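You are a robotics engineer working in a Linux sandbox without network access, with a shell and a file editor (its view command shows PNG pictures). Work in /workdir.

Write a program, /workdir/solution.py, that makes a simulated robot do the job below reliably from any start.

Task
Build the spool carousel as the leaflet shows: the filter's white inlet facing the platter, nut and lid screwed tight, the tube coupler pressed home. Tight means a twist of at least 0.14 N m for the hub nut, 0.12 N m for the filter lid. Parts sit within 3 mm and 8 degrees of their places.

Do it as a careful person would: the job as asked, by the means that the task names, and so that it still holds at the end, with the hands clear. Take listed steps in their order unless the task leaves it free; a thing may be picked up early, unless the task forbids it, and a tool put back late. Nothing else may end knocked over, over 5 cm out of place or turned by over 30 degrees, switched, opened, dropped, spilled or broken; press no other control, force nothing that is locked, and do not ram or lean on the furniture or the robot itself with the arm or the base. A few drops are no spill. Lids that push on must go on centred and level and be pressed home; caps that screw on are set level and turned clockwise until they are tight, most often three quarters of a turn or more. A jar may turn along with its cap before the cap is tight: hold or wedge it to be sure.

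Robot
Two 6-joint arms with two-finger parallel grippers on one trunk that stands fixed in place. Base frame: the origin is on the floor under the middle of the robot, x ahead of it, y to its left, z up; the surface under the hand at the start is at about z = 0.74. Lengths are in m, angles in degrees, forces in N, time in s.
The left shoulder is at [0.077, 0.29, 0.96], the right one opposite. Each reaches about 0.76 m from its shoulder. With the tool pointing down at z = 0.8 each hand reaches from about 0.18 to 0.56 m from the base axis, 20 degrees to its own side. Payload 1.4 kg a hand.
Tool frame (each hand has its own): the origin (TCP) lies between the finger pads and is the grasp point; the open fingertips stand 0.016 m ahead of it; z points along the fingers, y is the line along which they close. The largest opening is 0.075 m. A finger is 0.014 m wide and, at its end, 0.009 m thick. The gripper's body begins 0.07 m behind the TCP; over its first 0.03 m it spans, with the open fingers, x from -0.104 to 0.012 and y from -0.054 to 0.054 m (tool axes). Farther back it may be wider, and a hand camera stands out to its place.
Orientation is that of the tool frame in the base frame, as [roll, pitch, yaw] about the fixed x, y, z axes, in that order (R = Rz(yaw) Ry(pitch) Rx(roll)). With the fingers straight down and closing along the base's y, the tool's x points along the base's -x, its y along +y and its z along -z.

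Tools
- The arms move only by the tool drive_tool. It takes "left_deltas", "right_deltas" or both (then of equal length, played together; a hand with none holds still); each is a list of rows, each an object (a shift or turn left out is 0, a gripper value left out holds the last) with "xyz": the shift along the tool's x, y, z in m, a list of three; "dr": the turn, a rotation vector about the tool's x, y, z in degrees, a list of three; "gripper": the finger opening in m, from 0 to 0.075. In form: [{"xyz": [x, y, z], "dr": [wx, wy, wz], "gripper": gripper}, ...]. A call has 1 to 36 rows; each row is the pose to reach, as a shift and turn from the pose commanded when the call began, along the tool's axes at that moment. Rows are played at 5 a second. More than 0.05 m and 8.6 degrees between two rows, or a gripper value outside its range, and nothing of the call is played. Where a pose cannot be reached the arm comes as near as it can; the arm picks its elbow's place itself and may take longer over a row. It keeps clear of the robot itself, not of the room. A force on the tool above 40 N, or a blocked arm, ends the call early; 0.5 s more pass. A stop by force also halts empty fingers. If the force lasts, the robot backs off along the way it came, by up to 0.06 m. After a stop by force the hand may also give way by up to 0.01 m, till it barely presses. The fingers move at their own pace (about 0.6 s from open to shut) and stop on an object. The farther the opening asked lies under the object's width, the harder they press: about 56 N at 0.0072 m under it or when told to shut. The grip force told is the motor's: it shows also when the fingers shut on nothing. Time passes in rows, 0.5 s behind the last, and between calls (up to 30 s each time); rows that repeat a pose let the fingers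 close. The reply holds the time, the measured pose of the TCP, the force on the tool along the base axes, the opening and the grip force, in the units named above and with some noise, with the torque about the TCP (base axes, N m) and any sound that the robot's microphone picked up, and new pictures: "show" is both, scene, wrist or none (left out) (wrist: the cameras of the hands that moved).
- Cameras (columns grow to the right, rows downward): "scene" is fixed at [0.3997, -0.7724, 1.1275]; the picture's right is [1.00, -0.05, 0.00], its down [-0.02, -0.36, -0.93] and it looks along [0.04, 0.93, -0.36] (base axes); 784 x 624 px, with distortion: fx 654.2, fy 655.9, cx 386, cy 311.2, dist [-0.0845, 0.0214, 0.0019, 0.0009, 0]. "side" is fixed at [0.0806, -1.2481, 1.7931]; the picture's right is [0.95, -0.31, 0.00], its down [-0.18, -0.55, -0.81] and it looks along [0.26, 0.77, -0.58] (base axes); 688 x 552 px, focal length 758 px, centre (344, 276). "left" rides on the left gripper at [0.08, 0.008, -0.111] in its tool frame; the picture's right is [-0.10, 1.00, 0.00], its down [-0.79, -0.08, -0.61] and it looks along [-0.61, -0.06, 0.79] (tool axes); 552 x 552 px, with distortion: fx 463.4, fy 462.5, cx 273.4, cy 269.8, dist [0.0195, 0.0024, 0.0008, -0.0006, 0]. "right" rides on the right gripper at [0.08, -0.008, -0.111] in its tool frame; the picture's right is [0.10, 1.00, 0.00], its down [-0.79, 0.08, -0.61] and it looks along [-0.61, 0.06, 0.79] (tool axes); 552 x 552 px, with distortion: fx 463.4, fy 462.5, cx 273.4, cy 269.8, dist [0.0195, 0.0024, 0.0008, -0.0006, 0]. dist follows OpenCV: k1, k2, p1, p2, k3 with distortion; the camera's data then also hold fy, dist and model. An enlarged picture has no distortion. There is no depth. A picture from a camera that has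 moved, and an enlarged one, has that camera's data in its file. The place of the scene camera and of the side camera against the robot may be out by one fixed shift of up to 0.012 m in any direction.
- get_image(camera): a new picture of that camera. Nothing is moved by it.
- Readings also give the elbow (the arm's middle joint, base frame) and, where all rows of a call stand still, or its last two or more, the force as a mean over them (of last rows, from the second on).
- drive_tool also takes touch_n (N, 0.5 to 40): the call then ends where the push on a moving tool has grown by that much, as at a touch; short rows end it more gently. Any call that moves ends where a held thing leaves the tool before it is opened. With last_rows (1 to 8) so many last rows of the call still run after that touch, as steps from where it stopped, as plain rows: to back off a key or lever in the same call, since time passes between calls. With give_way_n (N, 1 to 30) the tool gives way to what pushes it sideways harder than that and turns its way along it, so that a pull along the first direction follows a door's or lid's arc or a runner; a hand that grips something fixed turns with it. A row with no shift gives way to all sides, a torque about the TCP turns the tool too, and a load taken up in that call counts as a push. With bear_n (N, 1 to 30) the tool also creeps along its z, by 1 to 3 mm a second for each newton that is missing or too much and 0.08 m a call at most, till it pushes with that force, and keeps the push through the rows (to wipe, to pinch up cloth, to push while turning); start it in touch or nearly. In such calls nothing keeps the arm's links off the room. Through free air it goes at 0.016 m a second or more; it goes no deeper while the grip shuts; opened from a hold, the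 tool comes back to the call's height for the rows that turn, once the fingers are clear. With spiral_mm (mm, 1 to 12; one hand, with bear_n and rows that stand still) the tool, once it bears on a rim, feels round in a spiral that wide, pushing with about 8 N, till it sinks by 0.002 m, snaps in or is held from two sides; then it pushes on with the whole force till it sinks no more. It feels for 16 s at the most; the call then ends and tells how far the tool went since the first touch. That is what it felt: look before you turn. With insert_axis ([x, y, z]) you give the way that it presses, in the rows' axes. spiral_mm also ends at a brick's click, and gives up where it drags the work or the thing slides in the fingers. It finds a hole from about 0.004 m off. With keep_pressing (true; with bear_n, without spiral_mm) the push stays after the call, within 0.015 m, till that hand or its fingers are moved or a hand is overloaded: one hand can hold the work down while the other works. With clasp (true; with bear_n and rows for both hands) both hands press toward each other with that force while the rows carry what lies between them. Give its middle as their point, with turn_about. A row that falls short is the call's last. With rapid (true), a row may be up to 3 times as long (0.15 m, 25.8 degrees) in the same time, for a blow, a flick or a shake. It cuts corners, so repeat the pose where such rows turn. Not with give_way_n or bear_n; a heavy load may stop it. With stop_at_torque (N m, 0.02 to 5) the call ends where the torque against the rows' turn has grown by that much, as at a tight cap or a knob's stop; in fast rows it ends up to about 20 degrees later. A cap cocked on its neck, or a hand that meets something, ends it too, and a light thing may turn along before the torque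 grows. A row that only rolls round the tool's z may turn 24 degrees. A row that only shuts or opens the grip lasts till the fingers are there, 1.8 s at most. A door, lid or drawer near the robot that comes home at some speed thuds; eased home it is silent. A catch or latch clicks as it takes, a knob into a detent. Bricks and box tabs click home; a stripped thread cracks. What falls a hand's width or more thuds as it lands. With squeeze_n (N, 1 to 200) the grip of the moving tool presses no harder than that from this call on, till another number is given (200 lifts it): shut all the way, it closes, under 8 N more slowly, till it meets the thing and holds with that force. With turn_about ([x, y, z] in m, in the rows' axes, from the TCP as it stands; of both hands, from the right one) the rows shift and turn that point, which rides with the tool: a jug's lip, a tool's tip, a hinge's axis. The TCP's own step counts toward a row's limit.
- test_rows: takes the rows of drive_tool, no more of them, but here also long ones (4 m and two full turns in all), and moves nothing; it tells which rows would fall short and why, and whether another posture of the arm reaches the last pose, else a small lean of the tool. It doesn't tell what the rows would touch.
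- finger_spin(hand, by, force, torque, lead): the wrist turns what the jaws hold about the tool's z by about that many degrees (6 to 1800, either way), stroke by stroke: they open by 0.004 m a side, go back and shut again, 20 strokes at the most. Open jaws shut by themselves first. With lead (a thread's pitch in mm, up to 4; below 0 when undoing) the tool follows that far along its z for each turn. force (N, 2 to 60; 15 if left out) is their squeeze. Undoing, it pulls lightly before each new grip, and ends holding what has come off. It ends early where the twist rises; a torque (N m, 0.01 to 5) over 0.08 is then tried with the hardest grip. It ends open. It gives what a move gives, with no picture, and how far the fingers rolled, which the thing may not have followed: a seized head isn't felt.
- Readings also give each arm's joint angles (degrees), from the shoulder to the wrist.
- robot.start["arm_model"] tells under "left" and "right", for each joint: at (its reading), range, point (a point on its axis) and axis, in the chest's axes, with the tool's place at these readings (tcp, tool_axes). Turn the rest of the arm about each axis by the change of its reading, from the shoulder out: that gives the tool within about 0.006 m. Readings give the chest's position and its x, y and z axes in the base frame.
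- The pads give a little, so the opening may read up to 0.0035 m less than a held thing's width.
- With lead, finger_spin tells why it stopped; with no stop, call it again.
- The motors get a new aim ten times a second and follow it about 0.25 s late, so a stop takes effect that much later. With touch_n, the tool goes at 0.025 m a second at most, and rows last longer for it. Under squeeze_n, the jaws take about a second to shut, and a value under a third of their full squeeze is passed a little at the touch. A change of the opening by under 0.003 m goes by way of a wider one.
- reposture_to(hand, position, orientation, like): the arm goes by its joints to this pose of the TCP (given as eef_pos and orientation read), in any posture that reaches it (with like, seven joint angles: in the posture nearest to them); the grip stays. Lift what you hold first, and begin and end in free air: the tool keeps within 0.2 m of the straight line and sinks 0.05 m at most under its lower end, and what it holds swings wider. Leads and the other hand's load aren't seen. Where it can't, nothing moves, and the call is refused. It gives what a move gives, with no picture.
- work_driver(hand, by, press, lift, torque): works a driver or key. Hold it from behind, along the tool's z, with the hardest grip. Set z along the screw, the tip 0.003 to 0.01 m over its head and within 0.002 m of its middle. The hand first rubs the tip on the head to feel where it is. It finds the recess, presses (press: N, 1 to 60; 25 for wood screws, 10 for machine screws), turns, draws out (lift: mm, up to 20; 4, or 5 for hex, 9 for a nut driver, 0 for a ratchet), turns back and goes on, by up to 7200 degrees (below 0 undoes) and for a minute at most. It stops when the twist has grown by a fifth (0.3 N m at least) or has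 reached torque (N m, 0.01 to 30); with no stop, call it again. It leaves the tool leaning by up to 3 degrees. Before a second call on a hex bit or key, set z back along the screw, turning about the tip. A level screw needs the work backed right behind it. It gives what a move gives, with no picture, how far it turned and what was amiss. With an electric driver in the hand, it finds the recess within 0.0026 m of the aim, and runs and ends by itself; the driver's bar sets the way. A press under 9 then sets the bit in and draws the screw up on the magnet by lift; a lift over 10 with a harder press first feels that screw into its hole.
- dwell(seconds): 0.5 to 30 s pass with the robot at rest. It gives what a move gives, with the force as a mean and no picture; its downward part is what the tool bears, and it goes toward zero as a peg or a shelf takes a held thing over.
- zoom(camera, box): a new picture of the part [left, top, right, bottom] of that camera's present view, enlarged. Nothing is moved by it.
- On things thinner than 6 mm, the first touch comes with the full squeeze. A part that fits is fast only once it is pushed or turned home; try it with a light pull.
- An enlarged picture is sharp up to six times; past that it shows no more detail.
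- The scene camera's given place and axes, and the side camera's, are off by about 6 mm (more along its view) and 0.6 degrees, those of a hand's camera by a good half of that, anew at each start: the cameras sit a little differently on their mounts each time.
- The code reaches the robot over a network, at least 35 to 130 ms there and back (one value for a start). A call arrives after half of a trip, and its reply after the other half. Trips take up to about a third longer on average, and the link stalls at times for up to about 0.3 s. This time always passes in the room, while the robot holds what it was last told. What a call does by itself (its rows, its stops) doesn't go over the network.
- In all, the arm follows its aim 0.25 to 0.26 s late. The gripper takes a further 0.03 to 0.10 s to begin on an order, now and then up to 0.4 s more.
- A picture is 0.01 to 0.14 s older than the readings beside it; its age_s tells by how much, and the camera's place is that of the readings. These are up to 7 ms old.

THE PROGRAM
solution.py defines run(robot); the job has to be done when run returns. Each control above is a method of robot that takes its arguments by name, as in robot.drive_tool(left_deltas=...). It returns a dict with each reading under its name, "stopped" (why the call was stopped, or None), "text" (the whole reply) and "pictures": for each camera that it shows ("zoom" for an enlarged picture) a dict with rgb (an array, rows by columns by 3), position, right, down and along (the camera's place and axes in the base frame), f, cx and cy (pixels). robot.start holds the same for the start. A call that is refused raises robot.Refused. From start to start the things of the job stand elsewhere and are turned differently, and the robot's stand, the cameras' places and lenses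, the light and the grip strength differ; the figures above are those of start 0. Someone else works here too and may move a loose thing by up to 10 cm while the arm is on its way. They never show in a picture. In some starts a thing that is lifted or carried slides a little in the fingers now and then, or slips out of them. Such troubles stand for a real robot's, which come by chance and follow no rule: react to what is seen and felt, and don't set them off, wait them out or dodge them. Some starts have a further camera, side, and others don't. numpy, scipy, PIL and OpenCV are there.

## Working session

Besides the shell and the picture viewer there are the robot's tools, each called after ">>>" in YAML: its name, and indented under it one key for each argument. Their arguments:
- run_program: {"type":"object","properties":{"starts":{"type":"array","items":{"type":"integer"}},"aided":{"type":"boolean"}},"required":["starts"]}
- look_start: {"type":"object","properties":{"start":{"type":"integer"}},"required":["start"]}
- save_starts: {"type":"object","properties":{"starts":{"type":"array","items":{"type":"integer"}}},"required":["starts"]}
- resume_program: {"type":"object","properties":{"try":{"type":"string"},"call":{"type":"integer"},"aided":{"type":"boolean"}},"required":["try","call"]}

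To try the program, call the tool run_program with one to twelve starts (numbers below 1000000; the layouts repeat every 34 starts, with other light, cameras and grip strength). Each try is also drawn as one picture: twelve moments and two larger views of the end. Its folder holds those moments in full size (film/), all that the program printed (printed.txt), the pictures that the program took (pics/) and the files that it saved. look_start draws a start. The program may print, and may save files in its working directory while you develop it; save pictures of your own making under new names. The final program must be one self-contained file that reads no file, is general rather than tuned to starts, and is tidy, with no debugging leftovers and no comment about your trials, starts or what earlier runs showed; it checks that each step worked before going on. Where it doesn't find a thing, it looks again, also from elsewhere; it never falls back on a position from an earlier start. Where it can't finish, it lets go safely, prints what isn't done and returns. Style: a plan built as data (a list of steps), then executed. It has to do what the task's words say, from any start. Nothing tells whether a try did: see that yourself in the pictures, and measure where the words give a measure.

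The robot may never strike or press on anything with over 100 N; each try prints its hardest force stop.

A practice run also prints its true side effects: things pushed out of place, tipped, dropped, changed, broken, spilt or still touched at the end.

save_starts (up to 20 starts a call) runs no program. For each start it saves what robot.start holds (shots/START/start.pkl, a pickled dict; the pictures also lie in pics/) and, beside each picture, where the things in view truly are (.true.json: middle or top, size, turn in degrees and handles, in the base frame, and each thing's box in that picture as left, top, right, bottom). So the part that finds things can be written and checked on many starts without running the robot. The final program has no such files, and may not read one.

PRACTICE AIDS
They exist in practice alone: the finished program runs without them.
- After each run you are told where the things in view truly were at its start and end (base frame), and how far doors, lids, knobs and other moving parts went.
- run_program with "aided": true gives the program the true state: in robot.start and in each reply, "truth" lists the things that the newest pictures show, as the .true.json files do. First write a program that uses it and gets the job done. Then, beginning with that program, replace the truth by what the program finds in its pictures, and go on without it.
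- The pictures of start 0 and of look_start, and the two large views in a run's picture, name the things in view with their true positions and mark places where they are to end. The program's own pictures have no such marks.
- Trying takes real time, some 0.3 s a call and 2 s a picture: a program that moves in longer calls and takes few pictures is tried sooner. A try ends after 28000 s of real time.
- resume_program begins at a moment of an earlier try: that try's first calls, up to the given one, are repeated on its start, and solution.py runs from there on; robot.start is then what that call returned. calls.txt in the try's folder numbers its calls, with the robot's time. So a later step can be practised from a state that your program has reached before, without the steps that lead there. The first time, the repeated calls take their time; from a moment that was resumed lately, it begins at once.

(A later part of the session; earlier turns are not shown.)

View /workdir/runs/045_start81/film.png

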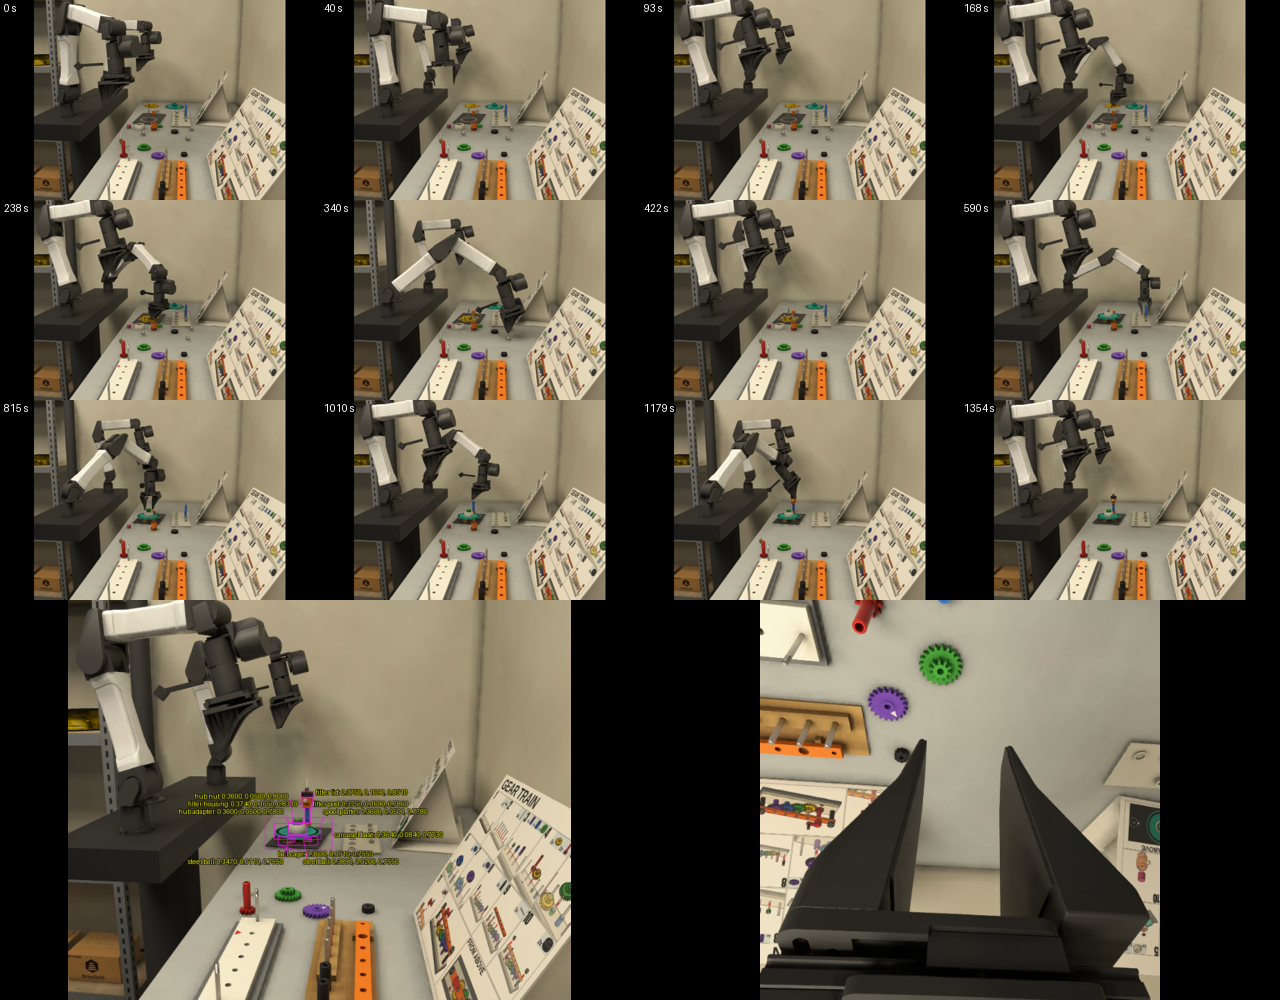

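```bash
cd /workdir; python3 -c "
import cv2,glob
for f in sorted(glob.glob('runs/045_*/film.png')): print(f, cv2.imread(f).shape)"
```

```text
runs/045_start79/film.png (1000, 1280, 3)
runs/045_start80/film.png (1000, 1280, 3)
runs/045_start81/film.png (1000, 1280, 3)
runs/045_start82/film.png (1000, 1280, 3)
runs/045_start83/film.png (1000, 1280, 3)
runs/045_start84/film.png (1000, 1280, 3)
runs/045_start85/film.png (1000, 1280, 3)
runs/045_start86/film.png (1000, 1280, 3)
```

```bash
cd /workdir; python3 - <<'E'
import cv2,glob,numpy as np
T=[]
for f in sorted(glob.glob('runs/045_*/film.png')):
    im=cv2.imread(f);e=im[600:1000,68:571]
    m=(e[...,0]>200)&(e[...,1]<90)&(e[...,2]>200);ys,xs=np.nonzero(m)
    cx,cy=int((xs.min()+xs.max())/2),int((ys.min()+ys.max())/2)-12
    a=cv2.resize(cv2.getRectSubPix(e,(130,130),(cx,cy)),(380,380),interpolation=cv2.INTER_CUBIC)
    s=im[400:600,994:1246]
    b=cv2.resize(cv2.getRectSubPix(s,(65,65),(cx/2,cy/2)),(380,380),interpolation=cv2.INTER_CUBIC)
    cv2.putText(a,f.split('/')[1][4:],(5,20),0,.7,(0,0,255),2);T.append(np.vstack([a,b]))
cv2.imwrite('tmp/m.png',np.vstack([np.hstack(T[i:i+4]) for i in (0,4)]))
E
```

```text
(no output)
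```

View /workdir/tmp/m.png

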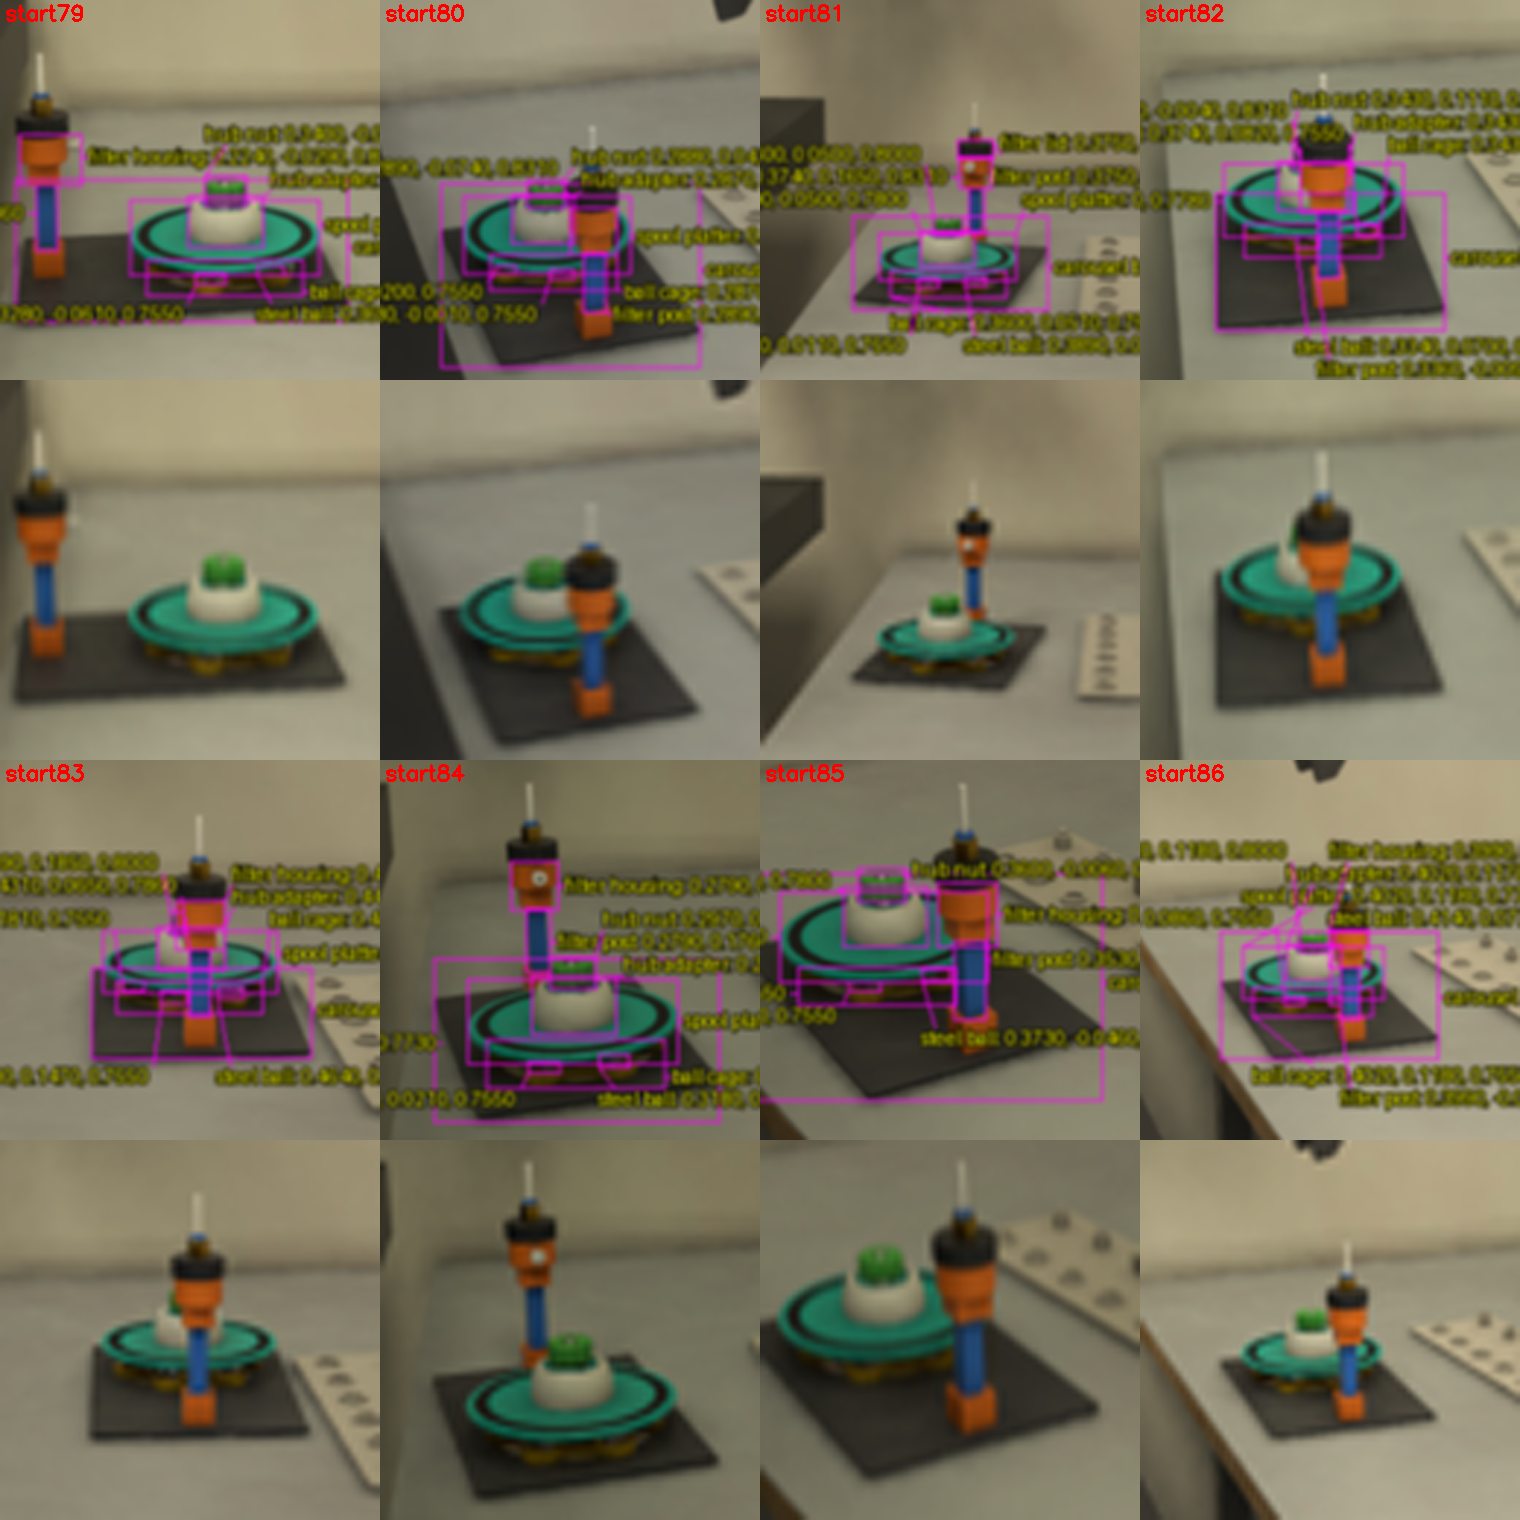

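```bash
cd /workdir; python3 - <<'E'
import cv2,numpy as np
im=cv2.imread('runs/045_start83/film.png');T=[]
for k in range(12):
    r,c=divmod(k,4);t=im[r*200:(r+1)*200,c*320:(c+1)*320]
    a=cv2.resize(t[50:160,95:225],(390,330),interpolation=cv2.INTER_CUBIC);a[:28,:90]=cv2.resize(t[:14,:45],(90,28));T.append(a)
cv2.imwrite('tmp/m.png',np.vstack([np.hstack(T[i:i+4]) for i in (0,4,8)]))
E
grep -n -E '^(import|from) ' solution.py; grep -c -E '#DEV|open\(|pickle|truth|/workdir' solution.py; grep -n 'print(' solution.py; grep -n -E '^\s*# ' solution.py | grep -v -- '-----' | cut -c1-150; python3 -c "import solution; print(callable(solution.run), len(solution.PLAN))"
```

```text
9:from collections import Counter
10:from contextlib import suppress
11:from dataclasses import dataclass, replace
12:from itertools import combinations, product
14:import cv2
15:import numpy as np
16:from scipy.spatial import ConvexHull
17:from scipy.spatial.transform import Rotation
0
2726:        print(f'Stopped: {mishap}.')
2729:    print('Not fitted: ' + ', '.join(step.kind for step in fitter.left) + '.' if fitter.left else 'The carousel is built.')
30:# Poses
121:# Kinematics
198:# Solids. They are given in mm. Each tells its edges as seen from an eye (points, directions and
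199:# weights), a sample of its surface, and which rays it blocks.
410:# The kit. Each part has its origin in the middle of its underside; the base has it under the axle.
523:# In the order in which they are searched for: what has been found helps to find the rest.
545:# Pictures
807:# The hand and the arm
876:    # Rows: joint offsets, flex per N m of weight, play, the shoulder's step and the hand's step.
893:    # Readings and calibration
937:    # Pictures
963:    # Motion
1058:# Calibration
1133:# Finding things
1436:# Keeping clear of things
1579:# The bench: the arms, and what they have seen
1582:# Where the left hand goes to look over the table (x, y, z, yaw and pitch in degrees); the right one mirrors it.
1585:# Until it has been seen, the table is taken to be covered with things, and with taller ones at the back.
1615:    # Getting about
1679:    # Getting to know the table
1780:    # Keeping track
1863:# Choosing how to hold a part
1959:# Taking parts up and setting them down
2248:# Screwing
2351:# Fitting parts
2400:    # Lining up
2455:    # Putting in
2556:    # Checking
2610:    # Carrying out a step
2701:# The plan
True 17
```

View /workdir/tmp/m.png

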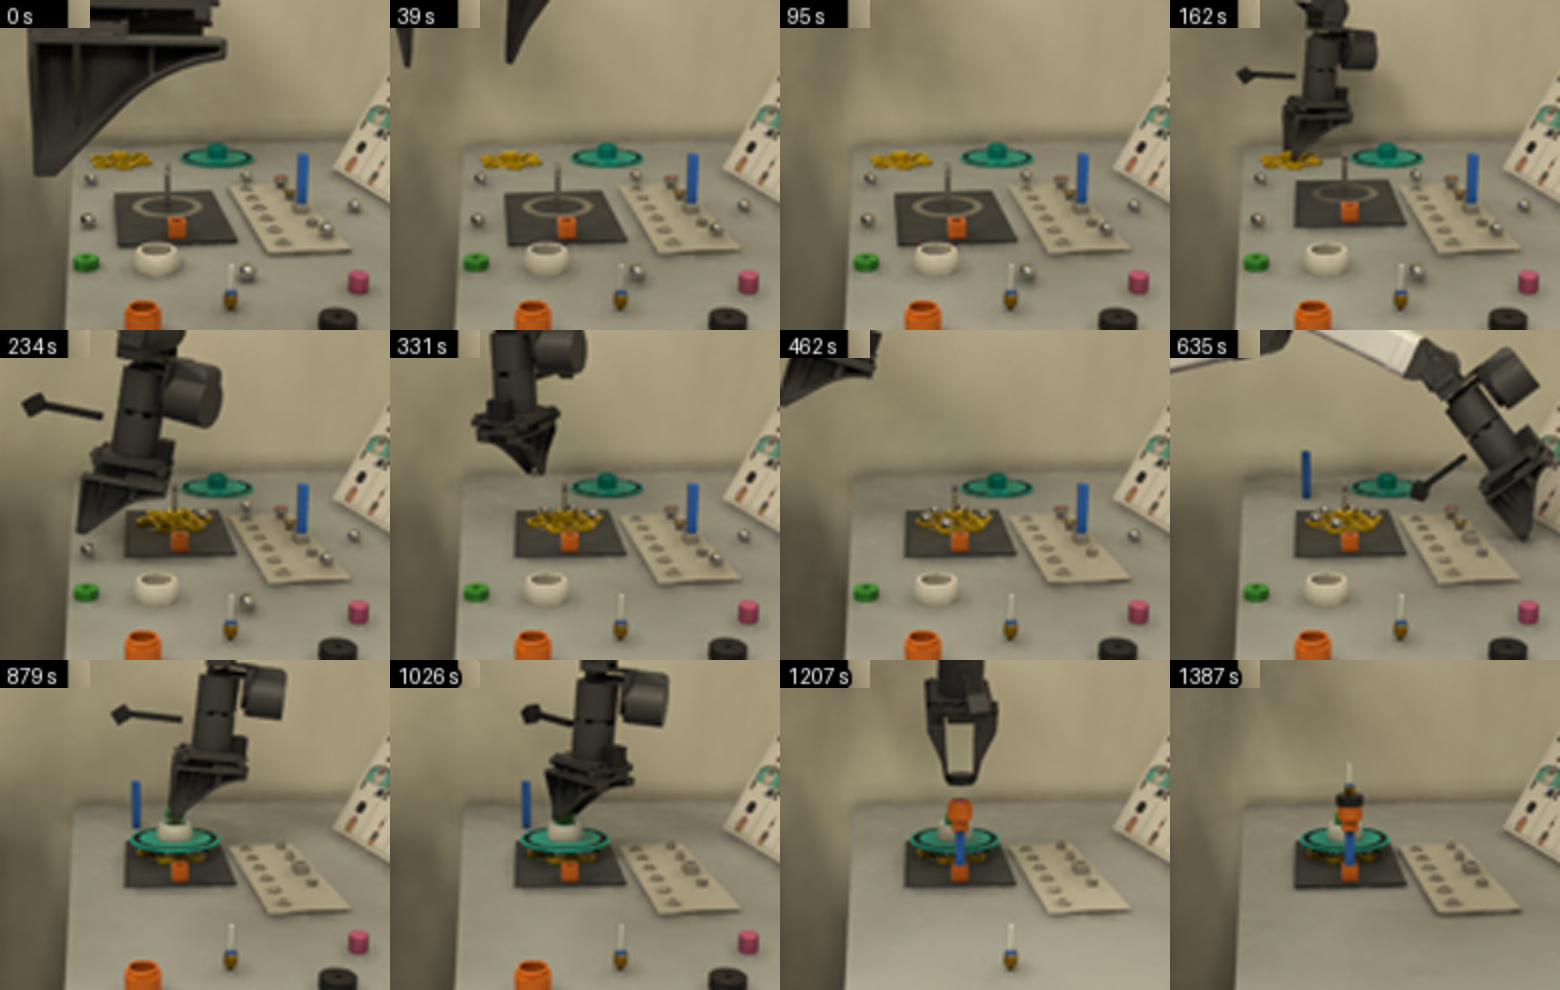

